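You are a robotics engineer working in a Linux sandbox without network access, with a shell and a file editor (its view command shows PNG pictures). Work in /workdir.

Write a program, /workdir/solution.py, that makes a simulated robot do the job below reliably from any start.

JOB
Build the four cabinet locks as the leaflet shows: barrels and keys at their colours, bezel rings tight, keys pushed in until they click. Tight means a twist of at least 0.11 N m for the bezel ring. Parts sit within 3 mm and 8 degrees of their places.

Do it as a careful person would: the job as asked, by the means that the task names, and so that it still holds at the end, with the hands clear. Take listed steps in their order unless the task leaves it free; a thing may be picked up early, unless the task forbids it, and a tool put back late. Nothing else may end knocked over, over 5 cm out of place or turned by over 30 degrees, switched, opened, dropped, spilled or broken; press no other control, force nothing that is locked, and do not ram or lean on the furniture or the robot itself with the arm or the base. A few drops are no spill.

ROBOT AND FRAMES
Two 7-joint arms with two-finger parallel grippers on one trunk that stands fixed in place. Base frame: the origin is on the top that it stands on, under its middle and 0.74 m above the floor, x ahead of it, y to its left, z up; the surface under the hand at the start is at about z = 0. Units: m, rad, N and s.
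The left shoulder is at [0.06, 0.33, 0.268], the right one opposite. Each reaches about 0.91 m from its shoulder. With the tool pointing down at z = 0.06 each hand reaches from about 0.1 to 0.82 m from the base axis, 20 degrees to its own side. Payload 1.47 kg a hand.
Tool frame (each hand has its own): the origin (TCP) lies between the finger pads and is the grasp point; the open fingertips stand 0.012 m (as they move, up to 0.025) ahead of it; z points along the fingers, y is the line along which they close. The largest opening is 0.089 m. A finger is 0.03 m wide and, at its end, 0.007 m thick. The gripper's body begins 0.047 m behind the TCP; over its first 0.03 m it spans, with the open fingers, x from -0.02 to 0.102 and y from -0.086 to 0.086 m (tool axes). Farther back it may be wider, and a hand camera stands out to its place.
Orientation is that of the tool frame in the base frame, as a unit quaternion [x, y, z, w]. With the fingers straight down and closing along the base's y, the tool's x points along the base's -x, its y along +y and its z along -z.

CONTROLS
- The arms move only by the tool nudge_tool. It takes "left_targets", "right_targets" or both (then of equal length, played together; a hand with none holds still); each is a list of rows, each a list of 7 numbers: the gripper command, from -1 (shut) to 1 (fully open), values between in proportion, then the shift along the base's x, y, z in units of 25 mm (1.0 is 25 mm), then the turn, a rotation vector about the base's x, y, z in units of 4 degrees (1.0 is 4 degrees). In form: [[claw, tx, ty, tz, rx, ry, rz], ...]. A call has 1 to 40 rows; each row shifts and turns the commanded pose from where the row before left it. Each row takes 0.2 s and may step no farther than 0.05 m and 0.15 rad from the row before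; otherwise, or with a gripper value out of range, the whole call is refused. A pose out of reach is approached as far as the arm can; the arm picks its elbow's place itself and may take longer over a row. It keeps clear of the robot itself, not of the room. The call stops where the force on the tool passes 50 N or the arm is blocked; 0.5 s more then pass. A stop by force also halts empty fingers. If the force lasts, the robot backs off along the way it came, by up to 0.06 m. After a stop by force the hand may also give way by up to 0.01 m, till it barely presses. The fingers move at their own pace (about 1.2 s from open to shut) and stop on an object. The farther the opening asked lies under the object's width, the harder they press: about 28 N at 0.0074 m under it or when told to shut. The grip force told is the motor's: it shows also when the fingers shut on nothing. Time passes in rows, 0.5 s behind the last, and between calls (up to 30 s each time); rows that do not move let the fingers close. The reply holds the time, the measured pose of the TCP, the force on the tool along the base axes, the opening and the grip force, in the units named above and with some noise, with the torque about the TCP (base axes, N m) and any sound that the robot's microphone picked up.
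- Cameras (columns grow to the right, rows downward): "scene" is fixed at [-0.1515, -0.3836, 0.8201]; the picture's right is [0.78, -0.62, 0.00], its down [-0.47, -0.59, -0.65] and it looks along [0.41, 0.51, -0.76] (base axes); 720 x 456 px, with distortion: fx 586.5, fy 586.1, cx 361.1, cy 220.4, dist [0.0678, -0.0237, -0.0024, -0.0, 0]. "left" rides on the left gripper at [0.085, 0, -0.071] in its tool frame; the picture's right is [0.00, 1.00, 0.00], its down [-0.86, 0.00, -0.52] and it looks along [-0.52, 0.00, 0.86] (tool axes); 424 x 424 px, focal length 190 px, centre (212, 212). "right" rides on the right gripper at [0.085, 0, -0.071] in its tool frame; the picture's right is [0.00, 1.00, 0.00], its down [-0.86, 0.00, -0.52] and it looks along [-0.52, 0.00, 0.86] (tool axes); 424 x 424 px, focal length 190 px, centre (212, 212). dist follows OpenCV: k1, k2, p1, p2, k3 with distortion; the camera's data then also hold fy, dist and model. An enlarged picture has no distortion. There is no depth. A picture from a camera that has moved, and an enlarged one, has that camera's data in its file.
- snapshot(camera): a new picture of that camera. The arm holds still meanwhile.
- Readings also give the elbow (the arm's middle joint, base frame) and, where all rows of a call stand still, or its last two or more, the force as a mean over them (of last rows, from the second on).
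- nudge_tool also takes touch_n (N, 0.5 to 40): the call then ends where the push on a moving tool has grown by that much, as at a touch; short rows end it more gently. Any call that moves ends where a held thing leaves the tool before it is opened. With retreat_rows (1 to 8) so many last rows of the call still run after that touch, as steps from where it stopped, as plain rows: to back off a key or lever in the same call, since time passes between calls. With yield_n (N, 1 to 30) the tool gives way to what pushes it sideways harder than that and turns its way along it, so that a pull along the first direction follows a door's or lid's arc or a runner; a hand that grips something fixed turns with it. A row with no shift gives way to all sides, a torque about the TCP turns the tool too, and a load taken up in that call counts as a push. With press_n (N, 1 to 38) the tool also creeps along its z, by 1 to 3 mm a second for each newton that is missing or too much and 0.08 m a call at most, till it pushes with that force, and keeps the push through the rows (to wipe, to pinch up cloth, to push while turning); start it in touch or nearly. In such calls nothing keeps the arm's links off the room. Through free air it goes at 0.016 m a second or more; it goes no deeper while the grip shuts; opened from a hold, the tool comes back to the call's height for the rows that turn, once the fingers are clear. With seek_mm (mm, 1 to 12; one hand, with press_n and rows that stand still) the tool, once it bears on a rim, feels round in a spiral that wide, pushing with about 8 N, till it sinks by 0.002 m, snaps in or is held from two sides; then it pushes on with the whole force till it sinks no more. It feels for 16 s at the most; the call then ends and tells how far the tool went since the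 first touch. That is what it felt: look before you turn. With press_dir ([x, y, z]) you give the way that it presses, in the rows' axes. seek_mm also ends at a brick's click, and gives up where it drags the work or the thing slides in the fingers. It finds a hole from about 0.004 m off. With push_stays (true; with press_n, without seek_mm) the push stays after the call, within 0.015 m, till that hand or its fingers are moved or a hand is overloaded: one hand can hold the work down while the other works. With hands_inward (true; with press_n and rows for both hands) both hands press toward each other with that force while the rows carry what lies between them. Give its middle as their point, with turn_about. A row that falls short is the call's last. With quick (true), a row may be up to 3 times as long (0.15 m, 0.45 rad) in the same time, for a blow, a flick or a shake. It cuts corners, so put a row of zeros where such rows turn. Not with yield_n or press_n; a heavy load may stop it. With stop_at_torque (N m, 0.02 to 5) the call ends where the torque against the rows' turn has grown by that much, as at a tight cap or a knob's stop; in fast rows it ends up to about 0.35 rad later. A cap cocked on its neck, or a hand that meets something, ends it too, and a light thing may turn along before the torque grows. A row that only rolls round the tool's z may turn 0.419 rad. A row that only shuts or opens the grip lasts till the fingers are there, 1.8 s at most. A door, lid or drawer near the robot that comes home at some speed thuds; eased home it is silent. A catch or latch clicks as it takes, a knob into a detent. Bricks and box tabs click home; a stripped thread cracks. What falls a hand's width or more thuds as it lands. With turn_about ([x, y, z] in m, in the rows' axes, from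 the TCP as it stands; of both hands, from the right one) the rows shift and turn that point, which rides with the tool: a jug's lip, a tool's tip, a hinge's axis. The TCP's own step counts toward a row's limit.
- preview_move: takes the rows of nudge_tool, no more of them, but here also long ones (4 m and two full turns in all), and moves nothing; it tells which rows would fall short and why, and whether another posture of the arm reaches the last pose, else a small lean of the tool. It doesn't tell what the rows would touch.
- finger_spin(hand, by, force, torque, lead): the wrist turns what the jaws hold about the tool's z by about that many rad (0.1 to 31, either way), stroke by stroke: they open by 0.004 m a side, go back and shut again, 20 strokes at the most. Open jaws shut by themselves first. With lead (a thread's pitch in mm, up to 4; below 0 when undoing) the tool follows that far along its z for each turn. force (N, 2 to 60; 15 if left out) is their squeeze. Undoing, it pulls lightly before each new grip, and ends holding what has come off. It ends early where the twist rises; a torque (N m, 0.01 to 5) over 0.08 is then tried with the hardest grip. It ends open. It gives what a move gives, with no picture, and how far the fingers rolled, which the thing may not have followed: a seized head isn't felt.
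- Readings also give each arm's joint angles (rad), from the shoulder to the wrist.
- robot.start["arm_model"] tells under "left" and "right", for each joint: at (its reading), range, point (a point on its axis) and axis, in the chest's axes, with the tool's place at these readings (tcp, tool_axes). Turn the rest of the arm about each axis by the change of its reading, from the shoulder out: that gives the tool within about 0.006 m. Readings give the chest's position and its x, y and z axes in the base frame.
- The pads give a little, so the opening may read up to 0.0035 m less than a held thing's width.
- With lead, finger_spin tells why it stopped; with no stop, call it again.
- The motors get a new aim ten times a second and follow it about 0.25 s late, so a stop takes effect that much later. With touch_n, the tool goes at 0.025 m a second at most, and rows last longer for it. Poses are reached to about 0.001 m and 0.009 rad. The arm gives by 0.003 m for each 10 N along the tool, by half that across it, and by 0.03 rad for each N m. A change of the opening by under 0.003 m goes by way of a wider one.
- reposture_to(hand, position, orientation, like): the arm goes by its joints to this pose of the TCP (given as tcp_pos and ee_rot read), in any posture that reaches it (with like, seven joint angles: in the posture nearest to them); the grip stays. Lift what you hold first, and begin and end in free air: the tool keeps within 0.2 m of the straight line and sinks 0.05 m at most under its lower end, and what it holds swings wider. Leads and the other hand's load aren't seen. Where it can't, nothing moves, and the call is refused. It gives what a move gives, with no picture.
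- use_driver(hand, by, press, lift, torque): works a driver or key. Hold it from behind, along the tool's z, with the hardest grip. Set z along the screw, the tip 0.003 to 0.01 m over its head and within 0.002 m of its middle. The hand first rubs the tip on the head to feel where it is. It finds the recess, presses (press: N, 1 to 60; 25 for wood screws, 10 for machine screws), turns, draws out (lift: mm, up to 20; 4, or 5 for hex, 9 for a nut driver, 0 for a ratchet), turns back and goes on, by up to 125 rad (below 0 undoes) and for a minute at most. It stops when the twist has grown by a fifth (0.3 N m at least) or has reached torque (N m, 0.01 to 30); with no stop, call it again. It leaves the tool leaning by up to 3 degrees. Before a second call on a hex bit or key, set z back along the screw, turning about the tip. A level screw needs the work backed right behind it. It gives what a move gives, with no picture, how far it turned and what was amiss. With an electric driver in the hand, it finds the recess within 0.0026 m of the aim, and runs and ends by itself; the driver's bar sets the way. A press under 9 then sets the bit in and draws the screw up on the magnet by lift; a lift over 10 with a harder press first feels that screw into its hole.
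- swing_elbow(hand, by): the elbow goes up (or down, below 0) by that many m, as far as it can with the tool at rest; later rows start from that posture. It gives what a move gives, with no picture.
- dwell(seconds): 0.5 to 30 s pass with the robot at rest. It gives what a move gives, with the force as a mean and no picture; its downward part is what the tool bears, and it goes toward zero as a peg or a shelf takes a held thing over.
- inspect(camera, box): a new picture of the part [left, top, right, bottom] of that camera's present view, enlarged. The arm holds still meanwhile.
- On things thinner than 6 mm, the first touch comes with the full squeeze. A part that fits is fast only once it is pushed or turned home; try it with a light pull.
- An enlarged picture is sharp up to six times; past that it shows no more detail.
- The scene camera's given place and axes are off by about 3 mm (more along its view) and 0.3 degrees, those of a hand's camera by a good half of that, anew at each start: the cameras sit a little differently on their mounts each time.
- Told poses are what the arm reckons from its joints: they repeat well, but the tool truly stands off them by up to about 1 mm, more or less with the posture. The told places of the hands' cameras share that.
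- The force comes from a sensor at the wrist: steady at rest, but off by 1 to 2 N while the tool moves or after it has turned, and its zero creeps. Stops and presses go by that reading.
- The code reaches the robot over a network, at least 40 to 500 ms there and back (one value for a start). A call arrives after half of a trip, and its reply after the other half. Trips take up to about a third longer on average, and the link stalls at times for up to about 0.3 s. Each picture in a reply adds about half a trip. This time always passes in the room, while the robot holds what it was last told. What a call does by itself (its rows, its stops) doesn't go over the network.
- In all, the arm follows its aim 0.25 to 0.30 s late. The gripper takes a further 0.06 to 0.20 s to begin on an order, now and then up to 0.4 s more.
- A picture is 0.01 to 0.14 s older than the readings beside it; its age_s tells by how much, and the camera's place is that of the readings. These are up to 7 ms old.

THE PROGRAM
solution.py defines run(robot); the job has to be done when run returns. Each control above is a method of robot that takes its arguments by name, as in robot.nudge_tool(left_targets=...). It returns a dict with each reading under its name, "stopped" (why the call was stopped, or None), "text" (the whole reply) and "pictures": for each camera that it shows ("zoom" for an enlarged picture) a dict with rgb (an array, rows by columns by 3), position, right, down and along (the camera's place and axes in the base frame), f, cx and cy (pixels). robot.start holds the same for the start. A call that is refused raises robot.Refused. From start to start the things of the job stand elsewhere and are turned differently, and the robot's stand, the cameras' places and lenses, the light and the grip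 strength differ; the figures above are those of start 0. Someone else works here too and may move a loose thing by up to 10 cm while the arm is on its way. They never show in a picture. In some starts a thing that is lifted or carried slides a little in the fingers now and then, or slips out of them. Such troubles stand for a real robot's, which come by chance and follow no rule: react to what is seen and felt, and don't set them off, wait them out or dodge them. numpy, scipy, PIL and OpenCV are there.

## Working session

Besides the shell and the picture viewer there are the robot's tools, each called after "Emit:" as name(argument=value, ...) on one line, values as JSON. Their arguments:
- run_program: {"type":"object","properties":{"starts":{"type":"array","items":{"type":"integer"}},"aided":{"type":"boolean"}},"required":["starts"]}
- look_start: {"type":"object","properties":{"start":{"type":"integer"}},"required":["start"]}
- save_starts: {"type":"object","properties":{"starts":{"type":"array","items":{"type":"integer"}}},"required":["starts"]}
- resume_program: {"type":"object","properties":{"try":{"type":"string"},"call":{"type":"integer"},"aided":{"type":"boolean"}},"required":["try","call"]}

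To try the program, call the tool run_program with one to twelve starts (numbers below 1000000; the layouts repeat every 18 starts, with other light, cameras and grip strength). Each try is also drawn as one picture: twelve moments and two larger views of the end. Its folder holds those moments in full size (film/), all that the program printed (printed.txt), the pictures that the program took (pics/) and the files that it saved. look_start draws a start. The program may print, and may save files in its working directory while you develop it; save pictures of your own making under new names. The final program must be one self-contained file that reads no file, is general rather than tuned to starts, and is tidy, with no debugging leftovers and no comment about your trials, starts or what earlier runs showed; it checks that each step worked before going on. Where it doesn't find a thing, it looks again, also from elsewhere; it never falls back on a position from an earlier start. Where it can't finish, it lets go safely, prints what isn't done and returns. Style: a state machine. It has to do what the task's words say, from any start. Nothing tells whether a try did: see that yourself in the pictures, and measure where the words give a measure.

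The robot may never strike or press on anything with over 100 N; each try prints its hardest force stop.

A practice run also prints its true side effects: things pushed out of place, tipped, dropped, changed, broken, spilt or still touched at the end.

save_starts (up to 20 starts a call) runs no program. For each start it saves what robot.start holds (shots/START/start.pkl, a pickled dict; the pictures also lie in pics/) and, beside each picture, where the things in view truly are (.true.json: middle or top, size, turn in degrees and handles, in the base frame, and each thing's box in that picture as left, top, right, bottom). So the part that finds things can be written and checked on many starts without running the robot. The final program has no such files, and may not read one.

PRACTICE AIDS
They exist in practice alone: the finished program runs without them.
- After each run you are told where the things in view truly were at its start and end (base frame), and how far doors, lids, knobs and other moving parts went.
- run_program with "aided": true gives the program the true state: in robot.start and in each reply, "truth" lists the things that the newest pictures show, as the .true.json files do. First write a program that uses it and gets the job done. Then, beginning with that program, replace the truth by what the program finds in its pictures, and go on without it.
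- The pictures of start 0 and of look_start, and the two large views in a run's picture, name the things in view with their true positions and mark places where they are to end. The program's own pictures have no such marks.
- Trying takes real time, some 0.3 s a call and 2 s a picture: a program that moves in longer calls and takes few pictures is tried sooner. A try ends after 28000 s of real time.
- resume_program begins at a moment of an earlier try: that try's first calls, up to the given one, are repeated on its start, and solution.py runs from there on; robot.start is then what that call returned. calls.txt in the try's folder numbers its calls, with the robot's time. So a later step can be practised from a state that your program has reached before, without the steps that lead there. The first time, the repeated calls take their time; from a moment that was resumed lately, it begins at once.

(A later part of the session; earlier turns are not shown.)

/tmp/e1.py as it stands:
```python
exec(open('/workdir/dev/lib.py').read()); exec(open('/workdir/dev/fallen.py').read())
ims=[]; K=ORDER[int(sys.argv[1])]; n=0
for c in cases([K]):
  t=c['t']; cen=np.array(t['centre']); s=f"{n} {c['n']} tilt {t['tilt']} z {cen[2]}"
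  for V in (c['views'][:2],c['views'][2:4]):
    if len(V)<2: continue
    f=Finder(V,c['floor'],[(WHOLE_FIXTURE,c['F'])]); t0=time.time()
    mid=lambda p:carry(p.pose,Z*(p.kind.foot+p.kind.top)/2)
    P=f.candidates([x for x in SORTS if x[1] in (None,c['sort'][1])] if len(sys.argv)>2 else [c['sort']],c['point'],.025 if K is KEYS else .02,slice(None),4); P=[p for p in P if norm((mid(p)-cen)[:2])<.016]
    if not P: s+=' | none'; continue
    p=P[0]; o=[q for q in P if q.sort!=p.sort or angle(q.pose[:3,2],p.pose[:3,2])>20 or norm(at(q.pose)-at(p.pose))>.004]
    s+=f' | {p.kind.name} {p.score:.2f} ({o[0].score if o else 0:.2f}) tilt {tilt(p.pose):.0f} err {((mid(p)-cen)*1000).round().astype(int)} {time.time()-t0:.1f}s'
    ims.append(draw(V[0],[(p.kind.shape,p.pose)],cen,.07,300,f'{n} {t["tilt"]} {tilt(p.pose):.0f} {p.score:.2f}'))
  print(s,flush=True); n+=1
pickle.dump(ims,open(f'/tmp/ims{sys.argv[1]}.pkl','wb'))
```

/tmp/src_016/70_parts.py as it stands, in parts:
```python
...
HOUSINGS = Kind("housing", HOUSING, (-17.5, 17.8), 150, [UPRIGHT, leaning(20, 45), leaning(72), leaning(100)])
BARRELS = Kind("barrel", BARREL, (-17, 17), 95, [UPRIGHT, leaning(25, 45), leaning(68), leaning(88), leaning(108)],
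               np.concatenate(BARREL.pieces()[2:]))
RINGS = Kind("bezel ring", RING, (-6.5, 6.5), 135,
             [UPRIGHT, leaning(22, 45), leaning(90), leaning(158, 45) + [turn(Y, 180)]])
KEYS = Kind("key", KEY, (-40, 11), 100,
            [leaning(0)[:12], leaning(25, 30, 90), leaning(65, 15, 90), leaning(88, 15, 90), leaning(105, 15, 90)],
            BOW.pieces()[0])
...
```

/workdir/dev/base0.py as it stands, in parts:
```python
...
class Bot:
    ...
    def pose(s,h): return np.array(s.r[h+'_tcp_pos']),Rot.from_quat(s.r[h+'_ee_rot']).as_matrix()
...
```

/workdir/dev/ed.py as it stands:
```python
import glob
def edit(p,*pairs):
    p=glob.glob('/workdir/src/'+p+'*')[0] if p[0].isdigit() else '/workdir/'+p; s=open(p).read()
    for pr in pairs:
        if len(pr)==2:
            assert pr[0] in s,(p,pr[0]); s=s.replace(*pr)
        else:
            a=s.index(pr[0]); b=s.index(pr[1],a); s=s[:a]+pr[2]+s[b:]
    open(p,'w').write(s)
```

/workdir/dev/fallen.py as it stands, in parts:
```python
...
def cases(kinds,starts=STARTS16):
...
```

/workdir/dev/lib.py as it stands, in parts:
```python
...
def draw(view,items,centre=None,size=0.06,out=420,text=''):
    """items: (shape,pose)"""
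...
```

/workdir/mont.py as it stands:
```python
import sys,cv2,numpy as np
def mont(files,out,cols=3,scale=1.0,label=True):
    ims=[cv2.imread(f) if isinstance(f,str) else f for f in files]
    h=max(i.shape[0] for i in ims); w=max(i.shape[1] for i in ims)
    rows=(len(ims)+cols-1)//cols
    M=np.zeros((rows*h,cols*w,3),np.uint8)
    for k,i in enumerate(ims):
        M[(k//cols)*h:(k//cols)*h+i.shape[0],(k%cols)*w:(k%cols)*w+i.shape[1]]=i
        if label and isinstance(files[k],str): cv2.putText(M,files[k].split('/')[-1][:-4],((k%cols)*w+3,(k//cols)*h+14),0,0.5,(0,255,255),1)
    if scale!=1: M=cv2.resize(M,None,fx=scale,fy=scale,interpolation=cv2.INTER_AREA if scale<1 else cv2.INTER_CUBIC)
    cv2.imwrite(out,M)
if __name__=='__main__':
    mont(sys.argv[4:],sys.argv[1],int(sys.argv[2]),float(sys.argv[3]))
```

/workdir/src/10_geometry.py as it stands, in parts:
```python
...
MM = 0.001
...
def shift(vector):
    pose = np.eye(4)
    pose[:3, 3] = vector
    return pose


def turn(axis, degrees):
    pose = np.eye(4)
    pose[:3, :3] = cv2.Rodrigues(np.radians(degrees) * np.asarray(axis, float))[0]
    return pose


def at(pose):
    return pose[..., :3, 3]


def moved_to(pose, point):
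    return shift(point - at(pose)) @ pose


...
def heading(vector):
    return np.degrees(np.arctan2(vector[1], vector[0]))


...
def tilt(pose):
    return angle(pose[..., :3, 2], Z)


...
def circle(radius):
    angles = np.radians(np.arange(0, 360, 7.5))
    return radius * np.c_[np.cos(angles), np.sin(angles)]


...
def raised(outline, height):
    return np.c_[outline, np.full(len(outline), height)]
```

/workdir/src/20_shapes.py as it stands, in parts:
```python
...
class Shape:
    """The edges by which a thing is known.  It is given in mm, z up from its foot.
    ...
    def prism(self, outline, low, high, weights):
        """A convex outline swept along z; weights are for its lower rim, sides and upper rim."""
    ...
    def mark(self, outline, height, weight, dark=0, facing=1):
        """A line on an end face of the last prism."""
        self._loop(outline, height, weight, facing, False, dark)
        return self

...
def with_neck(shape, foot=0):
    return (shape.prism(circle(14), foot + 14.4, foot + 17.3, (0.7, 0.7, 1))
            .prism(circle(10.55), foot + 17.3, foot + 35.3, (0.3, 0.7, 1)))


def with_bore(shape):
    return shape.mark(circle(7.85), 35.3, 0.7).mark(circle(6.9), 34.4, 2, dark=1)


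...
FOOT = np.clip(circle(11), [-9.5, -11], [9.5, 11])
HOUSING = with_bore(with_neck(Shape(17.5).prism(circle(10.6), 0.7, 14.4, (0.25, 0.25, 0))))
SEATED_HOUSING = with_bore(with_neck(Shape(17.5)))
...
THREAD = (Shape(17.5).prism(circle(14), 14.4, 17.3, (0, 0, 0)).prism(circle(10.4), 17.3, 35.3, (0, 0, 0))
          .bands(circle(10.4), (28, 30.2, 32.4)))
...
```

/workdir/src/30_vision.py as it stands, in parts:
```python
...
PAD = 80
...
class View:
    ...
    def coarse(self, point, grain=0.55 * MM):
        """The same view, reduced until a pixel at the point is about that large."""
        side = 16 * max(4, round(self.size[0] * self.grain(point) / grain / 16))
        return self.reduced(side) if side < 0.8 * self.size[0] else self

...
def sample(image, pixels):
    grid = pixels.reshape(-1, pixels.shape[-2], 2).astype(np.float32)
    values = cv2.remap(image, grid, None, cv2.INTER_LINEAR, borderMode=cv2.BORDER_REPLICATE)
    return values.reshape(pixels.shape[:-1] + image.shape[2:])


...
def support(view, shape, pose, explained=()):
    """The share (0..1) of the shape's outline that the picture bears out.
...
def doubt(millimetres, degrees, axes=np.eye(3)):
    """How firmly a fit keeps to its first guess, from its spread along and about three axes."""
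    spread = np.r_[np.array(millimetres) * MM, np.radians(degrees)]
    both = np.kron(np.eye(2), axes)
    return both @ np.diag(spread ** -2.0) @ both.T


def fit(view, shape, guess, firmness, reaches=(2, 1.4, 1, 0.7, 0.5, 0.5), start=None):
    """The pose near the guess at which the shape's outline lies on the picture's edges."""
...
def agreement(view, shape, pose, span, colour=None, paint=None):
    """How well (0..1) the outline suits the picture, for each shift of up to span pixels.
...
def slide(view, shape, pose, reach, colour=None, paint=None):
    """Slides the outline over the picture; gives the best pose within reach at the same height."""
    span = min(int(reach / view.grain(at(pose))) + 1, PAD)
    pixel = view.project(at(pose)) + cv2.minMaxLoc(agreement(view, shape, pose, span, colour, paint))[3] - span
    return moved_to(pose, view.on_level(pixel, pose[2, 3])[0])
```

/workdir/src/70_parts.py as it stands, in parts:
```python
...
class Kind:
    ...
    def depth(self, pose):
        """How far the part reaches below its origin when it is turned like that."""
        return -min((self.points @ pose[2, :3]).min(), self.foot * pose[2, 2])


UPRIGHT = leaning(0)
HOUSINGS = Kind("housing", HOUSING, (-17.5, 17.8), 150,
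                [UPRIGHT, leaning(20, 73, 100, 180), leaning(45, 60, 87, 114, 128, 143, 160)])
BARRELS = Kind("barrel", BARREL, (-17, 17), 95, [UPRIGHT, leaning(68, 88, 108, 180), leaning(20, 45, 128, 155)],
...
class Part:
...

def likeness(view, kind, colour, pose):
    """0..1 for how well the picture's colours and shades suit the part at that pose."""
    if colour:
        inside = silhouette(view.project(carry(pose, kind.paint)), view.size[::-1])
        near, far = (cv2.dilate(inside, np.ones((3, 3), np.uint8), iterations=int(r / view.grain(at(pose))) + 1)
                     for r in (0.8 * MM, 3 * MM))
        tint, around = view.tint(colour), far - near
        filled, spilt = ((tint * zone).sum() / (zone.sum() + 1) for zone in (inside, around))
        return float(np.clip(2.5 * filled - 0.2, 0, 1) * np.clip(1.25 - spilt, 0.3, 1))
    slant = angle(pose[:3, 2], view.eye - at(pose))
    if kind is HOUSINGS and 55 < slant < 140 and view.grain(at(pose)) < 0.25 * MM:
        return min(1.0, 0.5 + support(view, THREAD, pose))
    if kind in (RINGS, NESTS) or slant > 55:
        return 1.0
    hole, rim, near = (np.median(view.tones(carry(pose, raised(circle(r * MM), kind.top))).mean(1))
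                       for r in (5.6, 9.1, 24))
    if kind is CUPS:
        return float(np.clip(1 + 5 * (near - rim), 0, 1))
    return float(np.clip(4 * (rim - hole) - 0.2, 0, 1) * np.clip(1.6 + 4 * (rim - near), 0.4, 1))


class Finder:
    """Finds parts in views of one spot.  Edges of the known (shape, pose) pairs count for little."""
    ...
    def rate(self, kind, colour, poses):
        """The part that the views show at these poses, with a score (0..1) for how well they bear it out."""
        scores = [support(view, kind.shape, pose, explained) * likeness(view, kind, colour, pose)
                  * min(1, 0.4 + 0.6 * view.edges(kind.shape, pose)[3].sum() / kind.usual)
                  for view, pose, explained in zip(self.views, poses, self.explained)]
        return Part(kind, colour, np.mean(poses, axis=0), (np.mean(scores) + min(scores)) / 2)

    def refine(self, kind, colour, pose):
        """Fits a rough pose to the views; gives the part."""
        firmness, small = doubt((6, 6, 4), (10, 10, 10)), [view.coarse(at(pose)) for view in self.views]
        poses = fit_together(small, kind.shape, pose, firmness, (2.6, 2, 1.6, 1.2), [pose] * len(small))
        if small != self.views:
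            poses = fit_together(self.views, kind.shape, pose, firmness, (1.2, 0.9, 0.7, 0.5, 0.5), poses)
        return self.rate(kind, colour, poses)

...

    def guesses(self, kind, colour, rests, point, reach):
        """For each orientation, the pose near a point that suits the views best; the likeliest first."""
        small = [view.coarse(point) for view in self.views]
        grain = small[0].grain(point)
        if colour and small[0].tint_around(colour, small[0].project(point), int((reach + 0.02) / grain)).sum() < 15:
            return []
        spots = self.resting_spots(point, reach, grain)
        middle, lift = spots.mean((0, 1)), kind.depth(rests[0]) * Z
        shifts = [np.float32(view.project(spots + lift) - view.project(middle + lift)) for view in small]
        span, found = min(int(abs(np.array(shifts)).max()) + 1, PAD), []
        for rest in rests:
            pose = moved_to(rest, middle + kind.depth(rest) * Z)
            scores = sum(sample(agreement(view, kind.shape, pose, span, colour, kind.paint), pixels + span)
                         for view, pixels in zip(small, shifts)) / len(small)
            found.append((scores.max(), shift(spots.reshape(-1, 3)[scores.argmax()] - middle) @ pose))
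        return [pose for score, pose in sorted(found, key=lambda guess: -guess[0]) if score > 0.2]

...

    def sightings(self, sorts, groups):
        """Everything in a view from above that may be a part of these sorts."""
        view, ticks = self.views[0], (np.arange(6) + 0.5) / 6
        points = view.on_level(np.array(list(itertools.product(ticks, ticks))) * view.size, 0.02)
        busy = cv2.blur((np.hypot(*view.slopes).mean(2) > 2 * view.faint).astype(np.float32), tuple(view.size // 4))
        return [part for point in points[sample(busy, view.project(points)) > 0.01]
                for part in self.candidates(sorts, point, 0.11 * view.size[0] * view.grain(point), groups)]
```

View /tmp/m.png

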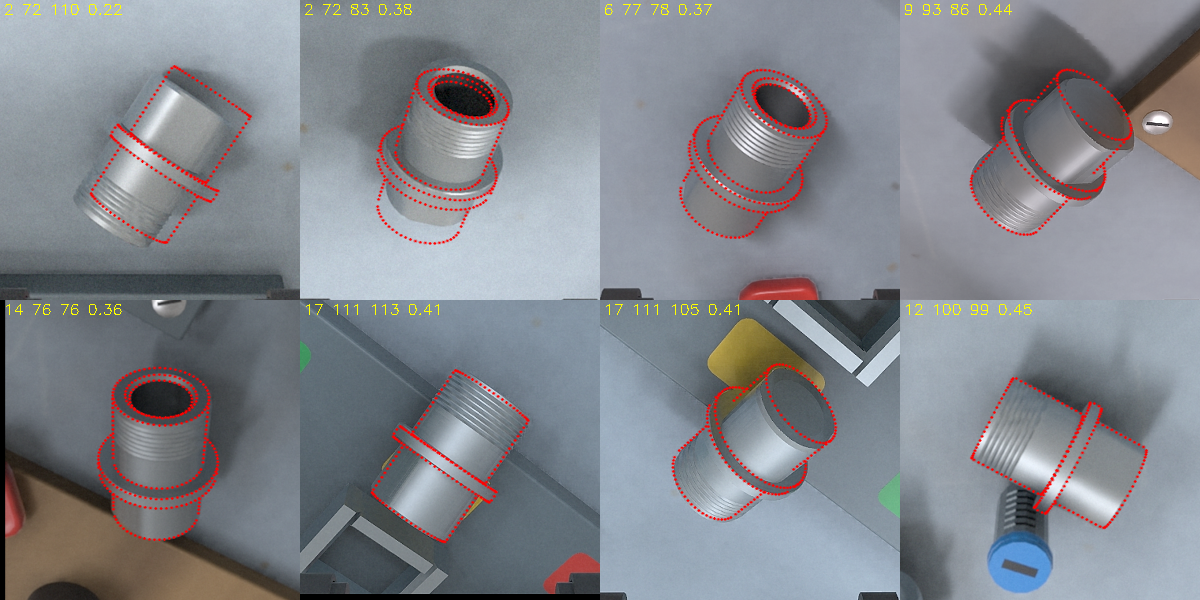

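```bash
cd /workdir && cat > /tmp/e3.py <<'E'
exec(open('/workdir/dev/lib.py').read()); exec(open('/workdir/dev/fallen.py').read())
ims=[]
for i,c in enumerate(cases([HOUSINGS],(74,81))):
    t=c['t']; cen=np.array(t['centre'])
    if t['tilt'] not in (72,93): continue
    print(c['ts'])
    for v in c['views']:
        f=Finder([v],c['floor'])
        P=[f.rate(HOUSINGS,None,[fit(v,HOUSING,slide(v.coarse(cen,.3*MM),HOUSING,shift(cen)@turn(Z,w)@turn(Y,t['tilt']),.005),doubt((3,3,.1),(1,1,5)),(1,.7,.5,.5))]) for w in range(0,360,6)]
        p=max(P,key=lambda p:p.score); print(round(p.score,2),round(heading(p.pose[:3,2])),round(tilt(p.pose)),((at(p.pose)-cen)*1000).round(1),'sup',round(support(v,HOUSING,p.pose),2),round(support(v,THREAD,p.pose),2),'faint',round(v.faint,4),'coarse',[agreement(v.coarse(cen,g*MM),HOUSING,p.pose,2).max().round(2) for g in(.55,.4,.3)],'best',[max(agreement(v.coarse(cen,g*MM),HOUSING,moved_to(r,cen),30).max() for r in HOUSINGS.rests[1]).round(2) for g in (.55,.4,.3)])
        ims.append(draw(v,[(HOUSING,p.pose)],cen,.06,320))
mont(ims,'/tmp/m.png',4)
E
timeout 500 python /tmp/e3.py
```

```text
[{'name': 'lock housing', 'centre': [0.157, 0.135, 0.014], 'size': [0.028, 0.028, 0.035], 'yaw': 55.0, 'tilt': 72, 'foot_top_z': [-0.005, 0.034]}, {'name': 'lock housing', 'centre': [0.157, 0.135, 0.014], 'size': [0.028, 0.028, 0.035], 'yaw': 55.0, 'tilt': 72, 'foot_top_z': [-0.005, 0.034]}, {'name': 'lock housing', 'centre': [0.157, 0.135, 0.014], 'size': [0.028, 0.028, 0.035], 'yaw': 55.0, 'tilt': 72, 'foot_top_z': [-0.005, 0.034]}, {'name': 'lock housing', 'centre': [0.157, 0.135, 0.014], 'size': [0.028, 0.028, 0.035], 'yaw': 55.0, 'tilt': 72, 'foot_top_z': [-0.005, 0.034]}]
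0.4 -36 72 [2.1 0.1 0. ] sup 0.58 0.33 faint 0.0204 coarse [np.float32(0.37), np.float32(0.42), np.float32(0.42)] best [np.float32(0.32), np.float32(0.29), np.float32(0.27)]
0.58 -36 72 [2.  0.7 0. ] sup 0.66 0.52 faint 0.0199 coarse [np.float32(0.34), np.float32(0.41), np.float32(0.43)] best [np.float32(0.28), np.float32(0.28), np.float32(0.28)]
0.3 -36 73 [ 1.3  0.7 -0. ] sup 0.74 0.47 faint 0.019 coarse [np.float32(0.58), np.float32(0.6), np.float32(0.6)] best [np.float32(0.45), np.float32(0.43), np.float32(0.41)]
0.63 -35 73 [-0.3  0.7 -0. ] sup 0.63 0.56 faint 0.0284 coarse [np.float32(0.49), np.float32(0.51), np.float32(0.5)] best [np.float32(0.4), np.float32(0.38), np.float32(0.35)]
[{'name': 'lock housing', 'centre': [0.199, -0.214, 0.014], 'size': [0.028, 0.028, 0.035], 'yaw': -87.0, 'tilt': 93, 'foot_top_z': [-0.006, 0.034]}, {'name': 'lock housing', 'centre': [0.199, -0.214, 0.014], 'size': [0.028, 0.028, 0.035], 'yaw': -87.0, 'tilt': 93, 'foot_top_z': [-0.006, 0.034]}, {'name': 'lock housing', 'centre': [0.199, -0.214, 0.014], 'size': [0.028, 0.028, 0.035], 'yaw': -87.0, 'tilt': 93, 'foot_top_z': [-0.006, 0.034]}, {'name': 'lock housing', 'centre': [0.199, -0.214, 0.014], 'size': [0.028, 0.028, 0.035], 'yaw': -87.0, 'tilt': 93, 'foot_top_z': [-0.006, 0.034]}]
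0.68 -179 93 [-1.1 -1.3  0. ] sup 0.76 0.51 faint 0.012 coarse [np.float32(0.48), np.float32(0.51), np.float32(0.53)] best [np.float32(0.37), np.float32(0.35), np.float32(0.34)]
0.62 -179 93 [-1.7 -1.   0. ] sup 0.75 0.42 faint 0.0127 coarse [np.float32(0.46), np.float32(0.5), np.float32(0.52)] best [np.float32(0.34), np.float32(0.32), np.float32(0.31)]
0.61 -179 93 [-1.1 -1.1  0. ] sup 0.71 0.62 faint 0.0147 coarse [np.float32(0.32), np.float32(0.37), np.float32(0.4)] best [np.float32(0.3), np.float32(0.3), np.float32(0.3)]
0.55 -179 93 [-1.4  0.2 -0. ] sup 0.66 0.55 faint 0.0126 coarse [np.float32(0.37), np.float32(0.4), np.float32(0.43)] best [np.float32(0.33), np.float32(0.32), np.float32(0.34)]
```

View /tmp/m.png

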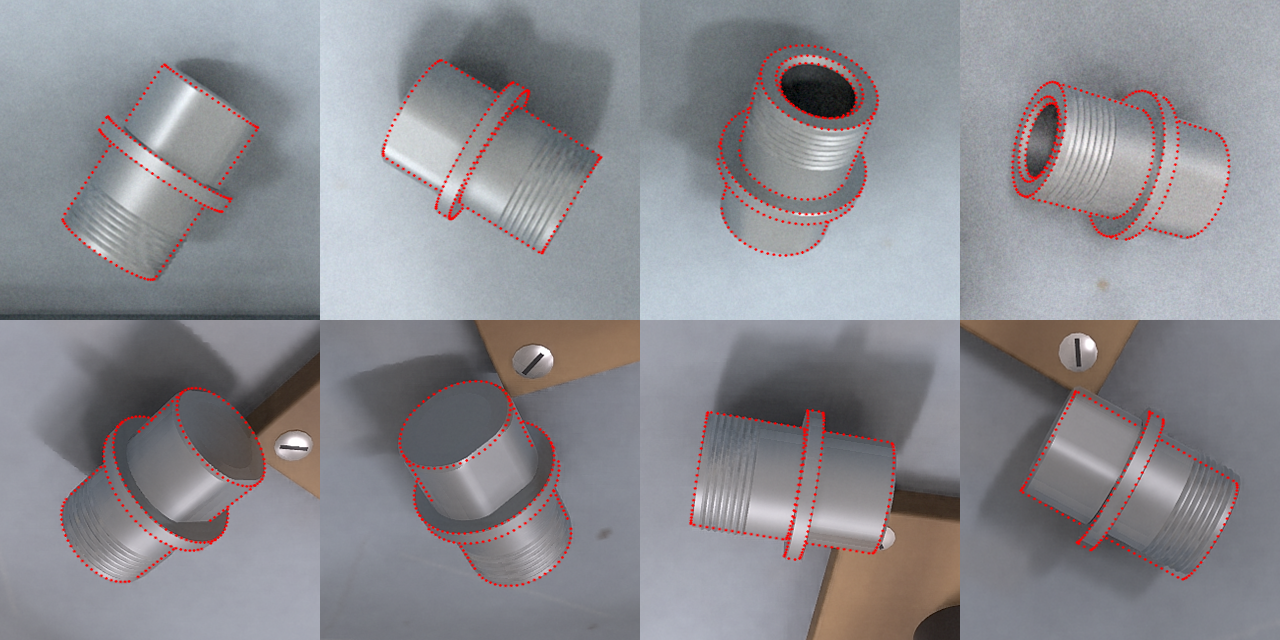

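```bash
cd /workdir && cat > /tmp/p.py <<'E'
exec(open('/workdir/dev/ed.py').read())
edit('20',("HOUSING = with_bore(with_neck(Shape(17.5).prism(circle(10.6), 0.7, 14.4, (0.25, 0.25, 0))))",
'''HOUSING = with_bore(with_neck(Shape(17.5).prism(circle(10.7), 0.7, 14.4, (0.25, 0.4, 0))
                              .mark(circle(9.9), 0, 1, facing=-1)))'''))
edit('70',('''        span, found = min(int(abs(np.array(shifts)).max()) + 1, PAD), []
''','    def sightings','''        span = min(int(abs(np.array(shifts)).max()) + 1, PAD)

        def placed(rest):
            pose = moved_to(rest, middle + kind.depth(rest) * Z)
            scores = sum(sample(agreement(view, kind.shape, pose, span, colour, kind.paint), pixels + span)
                         for view, pixels in zip(small, shifts)) / len(small)
            return Part(kind, colour, shift(spots.reshape(-1, 3)[scores.argmax()] - middle) @ pose, scores.max())

        found = likeliest(map(placed, rests))
        if len(rests) > 20:
            sways = [np.eye(4)] + [turn(axis, 5) for axis in raised(circle(1)[::8], 0)]
            found = likeliest(likeliest(placed(part.pose @ sway) for sway in sways)[0] for part in found[:3 * count])
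        return [part.pose for part in found[:count] if part.score > 0.2]

    def candidates(self, sorts, point, reach, groups, count=1):
        """Parts of these sorts that may be near the point, so many from each group of rests; the likeliest first."""
        return likeliest(self.refine(kind, colour, pose) for kind, colour in sorts for rests in kind.rests[groups]
                         for pose in self.guesses(kind, colour, rests, point, reach, count))

'''),
('''    def guesses(self, kind, colour, rests, point, reach):
        """For each orientation, the pose near a point that suits the views best; the likeliest first."""''',
'''    def guesses(self, kind, colour, rests, point, reach, count):
        """The rough poses near a point, turned about like one of the rests, that suit the views best."""'''),
('''def likeness(''','''def likeliest(parts):
    return sorted(parts, key=lambda part: -part.score - 0.04 * (tilt(part.pose) < 6))


def likeness('''),
('''    return float(np.clip(4 * (rim - hole) - 0.2, 0, 1) * np.clip(1.6 + 4 * (rim - near), 0.4, 1))''',
'''    bright = np.clip(1.6 + 4 * (rim - near), 0.4, 1) if tilt(pose) < 30 else 1
    return float(np.clip(4 * (rim - hole) - 0.2, 0, 1) * bright)'''),
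("(2.6, 2, 1.6, 1.2)","(2.2, 1.8, 1.4, 1.2)"),
("(-17.5, 17.8), 150,\n","(-17.5, 17.8), 130,\n"),
("return min(1.0, 0.5 + support(view, THREAD, pose))","return min(1.0, 0.45 + 1.5 * support(view, THREAD, pose))"))
E
python /tmp/p.py; (timeout 550 python /tmp/e1.py 0 > /tmp/o0 &  timeout 550 python /tmp/e1.py 1 > /tmp/o1; wait); cat /tmp/o0 /tmp/o1 | cut -c1-150
```

```text
0 73 tilt 100 z 0.014 | housing 0.57 (0.25) tilt 101 err [ 1  0 -1] 3.4s | housing 0.67 (0.23) tilt 101 err [ 0 -1  0] 3.6s
1 73 tilt 126 z 0.019 | housing 0.67 (0.28) tilt 126 err [ 0  1 -1] 4.2s | housing 0.56 (0.27) tilt 127 err [0 0 0] 4.0s
2 74 tilt 72 z 0.014 | housing 0.55 (0.24) tilt 72 err [2 1 1] 3.1s | housing 0.66 (0.22) tilt 73 err [ 0  1 -1] 3.4s
3 74 tilt 100 z 0.013 | housing 0.56 (0.26) tilt 100 err [ 1 -1  1] 3.1s | housing 0.48 (0.25) tilt 100 err [ 2 -1 -1] 3.3s
4 74 tilt 100 z 0.014 | housing 0.55 (0.20) tilt 100 err [2 0 0] 3.6s | housing 0.47 (0.16) tilt 101 err [1 0 0] 3.6s
5 75 tilt 100 z 0.022 | housing 0.63 (0.20) tilt 99 err [0 0 0] 3.0s | housing 0.73 (0.23) tilt 101 err [-1  0  1] 3.3s
6 75 tilt 77 z 0.014 | housing 0.66 (0.21) tilt 78 err [1 1 1] 3.4s | housing 0.68 (0.43) tilt 78 err [0 1 1] 3.5s
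7 75 tilt 100 z 0.014 | housing 0.66 (0.39) tilt 101 err [-1  1  1] 3.0s | housing 0.48 (0.24) tilt 100 err [ 0  2 -1] 3.2s
8 75 tilt 100 z 0.014 | housing 0.70 (0.22) tilt 100 err [-1  0  1] 3.3s | housing 0.66 (0.35) tilt 99 err [-2  1 -1] 3.4s
9 81 tilt 93 z 0.014 | housing 0.70 (0.30) tilt 93 err [-2 -1  0] 3.7s | housing 0.68 (0.34) tilt 93 err [-1 -1  1] 3.6s
10 81 tilt 73 z 0.015 | housing 0.71 (0.28) tilt 74 err [-1  0  0] 3.8s | housing 0.59 (0.35) tilt 73 err [-1 -1  0] 3.8s
11 81 tilt 100 z 0.022 | housing 0.68 (0.24) tilt 101 err [-2  0  0] 3.3s | housing 0.67 (0.23) tilt 100 err [-2  0 -1] 3.9s
12 82 tilt 100 z 0.013 | housing 0.52 (0.16) tilt 100 err [2 0 0] 3.0s | housing 0.52 (0.33) tilt 100 err [2 0 0] 3.1s
13 82 tilt 100 z 0.014 | housing 0.48 (0.25) tilt 104 err [0 0 0] 3.3s | housing 0.59 (0.24) tilt 99 err [1 0 0] 3.0s
14 82 tilt 76 z 0.014 | housing 0.66 (0.21) tilt 76 err [ 2 -1  0] 2.9s | housing 0.55 (0.32) tilt 76 err [2 0 0] 2.9s
15 83 tilt 67 z 0.016 | housing 0.75 (0.21) tilt 67 err [1 0 1] 4.4s | housing 0.79 (0.34) tilt 68 err [0 1 0] 4.8s
16 83 tilt 100 z 0.014 | housing 0.66 (0.32) tilt 100 err [1 0 0] 3.9s | housing 0.65 (0.32) tilt 101 err [1 0 0] 3.9s
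17 83 tilt 111 z 0.022 | housing 0.57 (0.27) tilt 111 err [1 1 0] 4.1s | housing 0.55 (0.40) tilt 112 err [1 1 0] 4.4s
18 83 tilt 100 z 0.014 | housing 0.58 (0.22) tilt 100 err [0 1 0] 4.0s | housing 0.64 (0.24) tilt 100 err [1 0 0] 3.7s
19 86 tilt 100 z 0.014 | housing 0.57 (0.23) tilt 100 err [ 1 -1 -1] 4.0s | housing 0.53 (0.25) tilt 100 err [1 0 0] 3.7s
20 86 tilt 100 z 0.014 | housing 0.66 (0.27) tilt 101 err [0 1 1] 4.1s | housing 0.59 (0.18) tilt 99 err [1 0 1] 3.9s
21 88 tilt 130 z 0.019 | housing 0.58 (0.33) tilt 129 err [0 1 1] 3.7s | housing 0.58 (0.26) tilt 129 err [1 1 1] 3.6s
22 88 tilt 100 z 0.022 | housing 0.68 (0.26) tilt 100 err [0 1 0] 3.8s | housing 0.67 (0.21) tilt 100 err [0 1 0] 3.8s
0 73 tilt 88 z 0.007 | barrel 0.65 (0.34) tilt 87 err [-1 -2  0] 2.6s | barrel 0.53 (0.32) tilt 86 err [1 0 0] 2.2s
1 73 tilt 180 z 0.017 | none | none
2 73 tilt 88 z 0.015 | barrel 0.63 (0.45) tilt 86 err [0 0 1] 3.0s | barrel 0.64 (0.37) tilt 86 err [0 0 1] 2.8s
3 74 tilt 88 z 0.007 | barrel 0.54 (0.23) tilt 85 err [ 0  0 -1] 3.4s | barrel 0.46 (0.00) tilt 85 err [1 0 1] 2.9s
4 74 tilt 119 z 0.024 | barrel 0.38 (0.27) tilt 122 err [ 1 -1  2] 3.3s | barrel 0.13 (0.11) tilt 102 err [-7  4  7] 3.1s
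5 75 tilt 88 z 0.007 | barrel 0.55 (0.00) tilt 79 err [-1  1  0] 2.5s | barrel 0.67 (0.37) tilt 86 err [0 1 1] 2.9s
6 75 tilt 87 z 0.015 | barrel 0.69 (0.35) tilt 86 err [0 1 0] 2.7s | barrel 0.64 (0.00) tilt 88 err [-1  1  1] 2.5s
7 81 tilt 52 z 0.023 | barrel 0.69 (0.35) tilt 51 err [-1  0  1] 3.2s | barrel 0.70 (0.33) tilt 51 err [-1  0  1] 3.3s
8 81 tilt 88 z 0.007 | barrel 0.62 (0.00) tilt 89 err [-2 -1  0] 2.6s | barrel 0.55 (0.29) tilt 85 err [-2  0 -2] 3.0s
9 81 tilt 88 z 0.007 | barrel 0.58 (0.00) tilt 88 err [-1  0  2] 3.3s | barrel 0.57 (0.38) tilt 87 err [-2  0  1] 3.2s
10 82 tilt 88 z 0.007 | barrel 0.56 (0.26) tilt 86 err [ 3 -1  0] 2.6s | barrel 0.57 (0.00) tilt 87 err [1 0 0] 2.4s
11 82 tilt 88 z 0.015 | barrel 0.59 (0.29) tilt 86 err [2 0 2] 2.7s | barrel 0.56 (0.00) tilt 87 err [1 0 1] 2.8s
12 83 tilt 88 z 0.015 | barrel 0.67 (0.33) tilt 86 err [0 0 0] 2.9s | barrel 0.57 (0.00) tilt 87 err [0 0 0] 2.7s
13 83 tilt 88 z 0.007 | barrel 0.60 (0.34) tilt 88 err [1 0 2] 2.9s | barrel 0.58 (0.41) tilt 89 err [1 0 0] 2.6s
14 86 tilt 88 z 0.015 | barrel 0.60 (0.31) tilt 86 err [ 0 -1  0] 2.7s | barrel 0.52 (0.00) tilt 87 err [ 0 -1  1] 2.7s
15 86 tilt 88 z 0.007 | barrel 0.53 (0.00) tilt 87 err [0 0 1] 3.2s | barrel 0.54 (0.29) tilt 89 err [0 0 1] 3.2s
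16 86 tilt 88 z 0.007 | barrel 0.53 (0.35) tilt 85 err [2 0 0] 2.4s | barrel 0.42 (0.29) tilt 86 err [2 1 1] 2.4s
17 88 tilt 88 z 0.015 | barrel 0.53 (0.00) tilt 88 err [0 0 1] 2.4s | barrel 0.70 (0.38) tilt 87 err [0 1 1] 2.8s
18 88 tilt 88 z 0.007 | barrel 0.50 (0.33) tilt 90 err [1 2 3] 3.7s | barrel 0.46 (0.00) tilt 78 err [1 2 1] 3.5s
19 88 tilt 88 z 0.007 | barrel 0.58 (0.00) tilt 87 err [ 0  1 -1] 3.0s | barrel 0.70 (0.41) tilt 87 err [-1  0 -1] 2.9s
20 88 tilt 88 z 0.007 | barrel 0.54 (0.36) tilt 89 err [0 1 1] 2.7s | barrel 0.64 (0.00) tilt 87 err [0 1 0] 2.8s
```

```bash
cd /workdir && (timeout 550 python /tmp/e1.py 2 a > /tmp/o2 &  timeout 550 python /tmp/e1.py 3 > /tmp/o3; wait); cat /tmp/o2 /tmp/o3 | cut -c1-150
```

```text
0 73 tilt 180 z 0.007 | bezel ring 0.64 (0.65) tilt 0 err [1 0 1] 6.1s | bezel ring 0.65 (0.55) tilt 1 err [0 0 1] 6.2s
1 74 tilt 90 z 0.015 | bezel ring 0.47 (0.35) tilt 92 err [ 1 -2  2] 5.4s | bezel ring 0.36 (0.35) tilt 88 err [ 4  1 -2] 5.0s
2 75 tilt 90 z 0.014 | bezel ring 0.53 (0.52) tilt 91 err [0 0 1] 5.2s | bezel ring 0.55 (0.42) tilt 90 err [-1  2  2] 5.1s
3 75 tilt 19 z 0.011 | bezel ring 0.89 (0.39) tilt 19 err [1 1 1] 6.1s | bezel ring 0.87 (0.27) tilt 18 err [0 1 0] 6.2s
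4 81 tilt 146 z 0.013 | bezel ring 0.63 (0.43) tilt 146 err [-2 -1  1] 5.5s | bezel ring 0.58 (0.58) tilt 144 err [-1  0 -2] 6.0s
5 82 tilt 90 z 0.015 | bezel ring 0.45 (0.38) tilt 90 err [ 1 -1  1] 5.2s | bezel ring 0.52 (0.51) tilt 90 err [ 2 -1  0] 5.6s
6 82 tilt 180 z 0.007 | bezel ring 0.61 (0.59) tilt 0 err [ 1 -1  1] 5.5s | bezel ring 0.63 (0.62) tilt 0 err [ 2 -1  1] 5.9s
7 86 tilt 97 z 0.03 | bezel ring 0.41 (0.29) tilt 96 err [ 1 -1  1] 5.8s | bezel ring 0.41 (0.36) tilt 85 err [ 1 -1  1] 5.6s
8 86 tilt 180 z 0.007 | bezel ring 0.63 (0.63) tilt 0 err [1 0 1] 5.9s | bezel ring 0.62 (0.64) tilt 0 err [1 0 1] 5.7s
9 86 tilt 17 z 0.011 | bezel ring 0.80 (0.33) tilt 16 err [1 0 1] 5.9s | bezel ring 0.78 (0.27) tilt 17 err [0 0 1] 6.1s
10 88 tilt 180 z 0.017 | bezel ring 0.58 (0.52) tilt 5 err [  0   2 -11] 6.5s | bezel ring 0.47 (0.49) tilt 6 err [ 1  2 -1] 5.5s
11 88 tilt 20 z 0.011 | bezel ring 0.91 (0.43) tilt 19 err [0 0 2] 5.6s | bezel ring 0.85 (0.28) tilt 19 err [-1  1  1] 6.0s
0 73 tilt 90 z 0.011 | key 0.42 (0.32) tilt 93 err [-1  0  1] 2.8s | key 0.53 (0.31) tilt 88 err [ 0 -1  0] 3.1s
1 73 tilt 97 z 0.016 | key 0.53 (0.00) tilt 96 err [-1 -1 -1] 3.3s | key 0.38 (0.00) tilt 97 err [ 0 -1 -1] 3.1s
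2 73 tilt 90 z 0.011 | key 0.56 (0.33) tilt 89 err [ 1  1 -1] 2.8s | key 0.59 (0.43) tilt 88 err [ 0  0 -2] 2.7s
3 73 tilt 90 z 0.003 | key 0.55 (0.43) tilt 90 err [0 0 0] 3.1s | key 0.54 (0.47) tilt 100 err [-1 -2  2] 3.0s
4 74 tilt 94 z 0.02 | key 0.41 (0.30) tilt 177 err [  0 -15  14] 2.9s | key 0.41 (0.00) tilt 176 err [  4 -11  18] 2.5s
5 74 tilt 104 z 0.009 | key 0.47 (0.00) tilt 98 err [ 3  0 -2] 2.6s | key 0.55 (0.00) tilt 101 err [ 2  1 -1] 2.9s
6 74 tilt 94 z 0.012 | key 0.51 (0.00) tilt 175 err [ -3 -15  14] 2.3s | key 0.51 (0.00) tilt 179 err [ -2 -15  14] 2.5s
7 74 tilt 90 z 0.003 | key 0.48 (0.35) tilt 88 err [ 2  1 -2] 3.0s | key 0.51 (0.27) tilt 90 err [2 0 0] 2.9s
8 75 tilt 90 z 0.003 | key 0.54 (0.40) tilt 91 err [0 1 0] 2.8s | key 0.51 (0.33) tilt 88 err [ 1  0 -1] 2.8s
9 75 tilt 90 z 0.003 | key 0.57 (0.00) tilt 89 err [-2  1  0] 3.1s | key 0.55 (0.47) tilt 92 err [-1  1  2] 3.0s
10 75 tilt 90 z 0.003 | key 0.60 (0.48) tilt 93 err [-2  2  2] 2.8s | key 0.59 (0.48) tilt 92 err [1 1 0] 2.9s
11 75 tilt 90 z 0.011 | key 0.59 (0.00) tilt 91 err [1 1 1] 3.0s | key 0.56 (0.00) tilt 90 err [1 1 0] 2.7s
12 81 tilt 90 z 0.003 | key 0.56 (0.37) tilt 91 err [-1  0  0] 2.7s | key 0.56 (0.00) tilt 92 err [-1  1  1] 2.8s
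13 81 tilt 94 z 0.012 | key 0.50 (0.33) tilt 177 err [ -6 -15  13] 3.5s | key 0.56 (0.00) tilt 179 err [ -4 -15  14] 3.1s
14 81 tilt 180 z 0.033 | key 0.58 (0.00) tilt 179 err [-1  0  1] 2.6s | key 0.60 (0.00) tilt 176 err [0 1 1] 2.7s
15 81 tilt 90 z 0.003 | key 0.50 (0.38) tilt 96 err [-1  0  1] 3.0s | key 0.57 (0.00) tilt 93 err [-1  0  1] 3.0s
16 82 tilt 90 z 0.011 | key 0.53 (0.00) tilt 89 err [ 2  0 -1] 3.3s | key 0.48 (0.00) tilt 93 err [ 1 -1  1] 2.8s
17 82 tilt 99 z 0.024 | key 0.38 (0.00) tilt 179 err [  2 -15  14] 2.9s | key 0.32 (0.31) tilt 94 err [ 7  1 -1] 2.8s
18 82 tilt 94 z 0.02 | key 0.44 (0.17) tilt 178 err [-12  -8  14] 2.1s | key 0.45 (0.00) tilt 177 err [-12  -8  14] 2.1s
19 82 tilt 94 z 0.012 | key 0.46 (0.30) tilt 177 err [ -9 -12  15] 3.1s | key 0.38 (0.00) tilt 176 err [ -9 -11  17] 3.4s
20 83 tilt 180 z 0.035 | key 0.54 (0.00) tilt 179 err [-1  1  1] 3.6s | key 0.60 (0.00) tilt 179 err [-1  0  1] 3.5s
21 83 tilt 90 z 0.003 | key 0.52 (0.43) tilt 88 err [0 1 0] 3.3s | key 0.60 (0.00) tilt 89 err [ 0  2 -1] 2.7s
22 83 tilt 90 z 0.003 | key 0.59 (0.46) tilt 89 err [-1  1 -1] 2.5s | key 0.56 (0.47) tilt 90 err [ 1  0 -1] 2.4s
23 83 tilt 97 z 0.014 | key 0.35 (0.23) tilt 174 err [-14   5  13] 3.0s | key 0.51 (0.20) tilt 175 err [-15   3  13] 2.9s
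24 86 tilt 90 z 0.011 | key 0.52 (0.00) tilt 93 err [1 0 1] 2.3s | key 0.46 (0.00) tilt 87 err [ 2  1 -1] 2.2s
25 86 tilt 90 z 0.003 | key 0.56 (0.39) tilt 90 err [2 0 0] 2.7s | key 0.60 (0.30) tilt 87 err [ 1  1 -1] 2.5s
26 86 tilt 101 z 0.008 | key 0.45 (0.00) tilt 98 err [ 2 -1 -1] 2.7s | key 0.53 (0.00) tilt 97 err [ 1  1 -1] 2.8s
27 86 tilt 90 z 0.013 | key 0.43 (0.33) tilt 72 err [ 0 -1 -2] 2.8s | key 0.24 (0.00) tilt 93 err [ 1 -1  1] 2.6s
28 88 tilt 90 z 0.013 | key 0.56 (0.30) tilt 87 err [-1  1 -1] 3.0s | key 0.52 (0.00) tilt 95 err [0 2 1] 3.2s
29 88 tilt 94 z 0.012 | key 0.39 (0.28) tilt 175 err [  1 -14  15] 2.7s | key 0.36 (0.26) tilt 179 err [  1 -13  14] 3.1s
30 88 tilt 90 z 0.003 | key 0.57 (0.47) tilt 88 err [-1  1  0] 2.9s | key 0.57 (0.00) tilt 89 err [-2  2 -1] 2.7s
31 88 tilt 90 z 0.011 | key 0.53 (0.37) tilt 91 err [0 2 1] 2.8s | key 0.56 (0.41) tilt 90 err [1 1 0] 2.8s
```

```bash
cd /workdir && cat > /tmp/e2.py <<'E'
exec(open('/workdir/dev/lib.py').read()); exec(open('/workdir/dev/fallen.py').read())
ims=[]
for K,idx in ((RINGS,(0,1,2,3,4,8)),(BARRELS,(1,4)),(KEYS,(6,27))):
  for i,c in enumerate(cases([K])):
    t=c['t']; cen=np.array(t['centre'])
    if i in idx:
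        for v in c['views'][1:3]: ims.append(draw(v,[],cen,.06,300,f'{i} {t["tilt"]}'))
mont(ims,'/tmp/m.png',4)
E
timeout 500 python /tmp/e2.py
```

```text
(no output)
```

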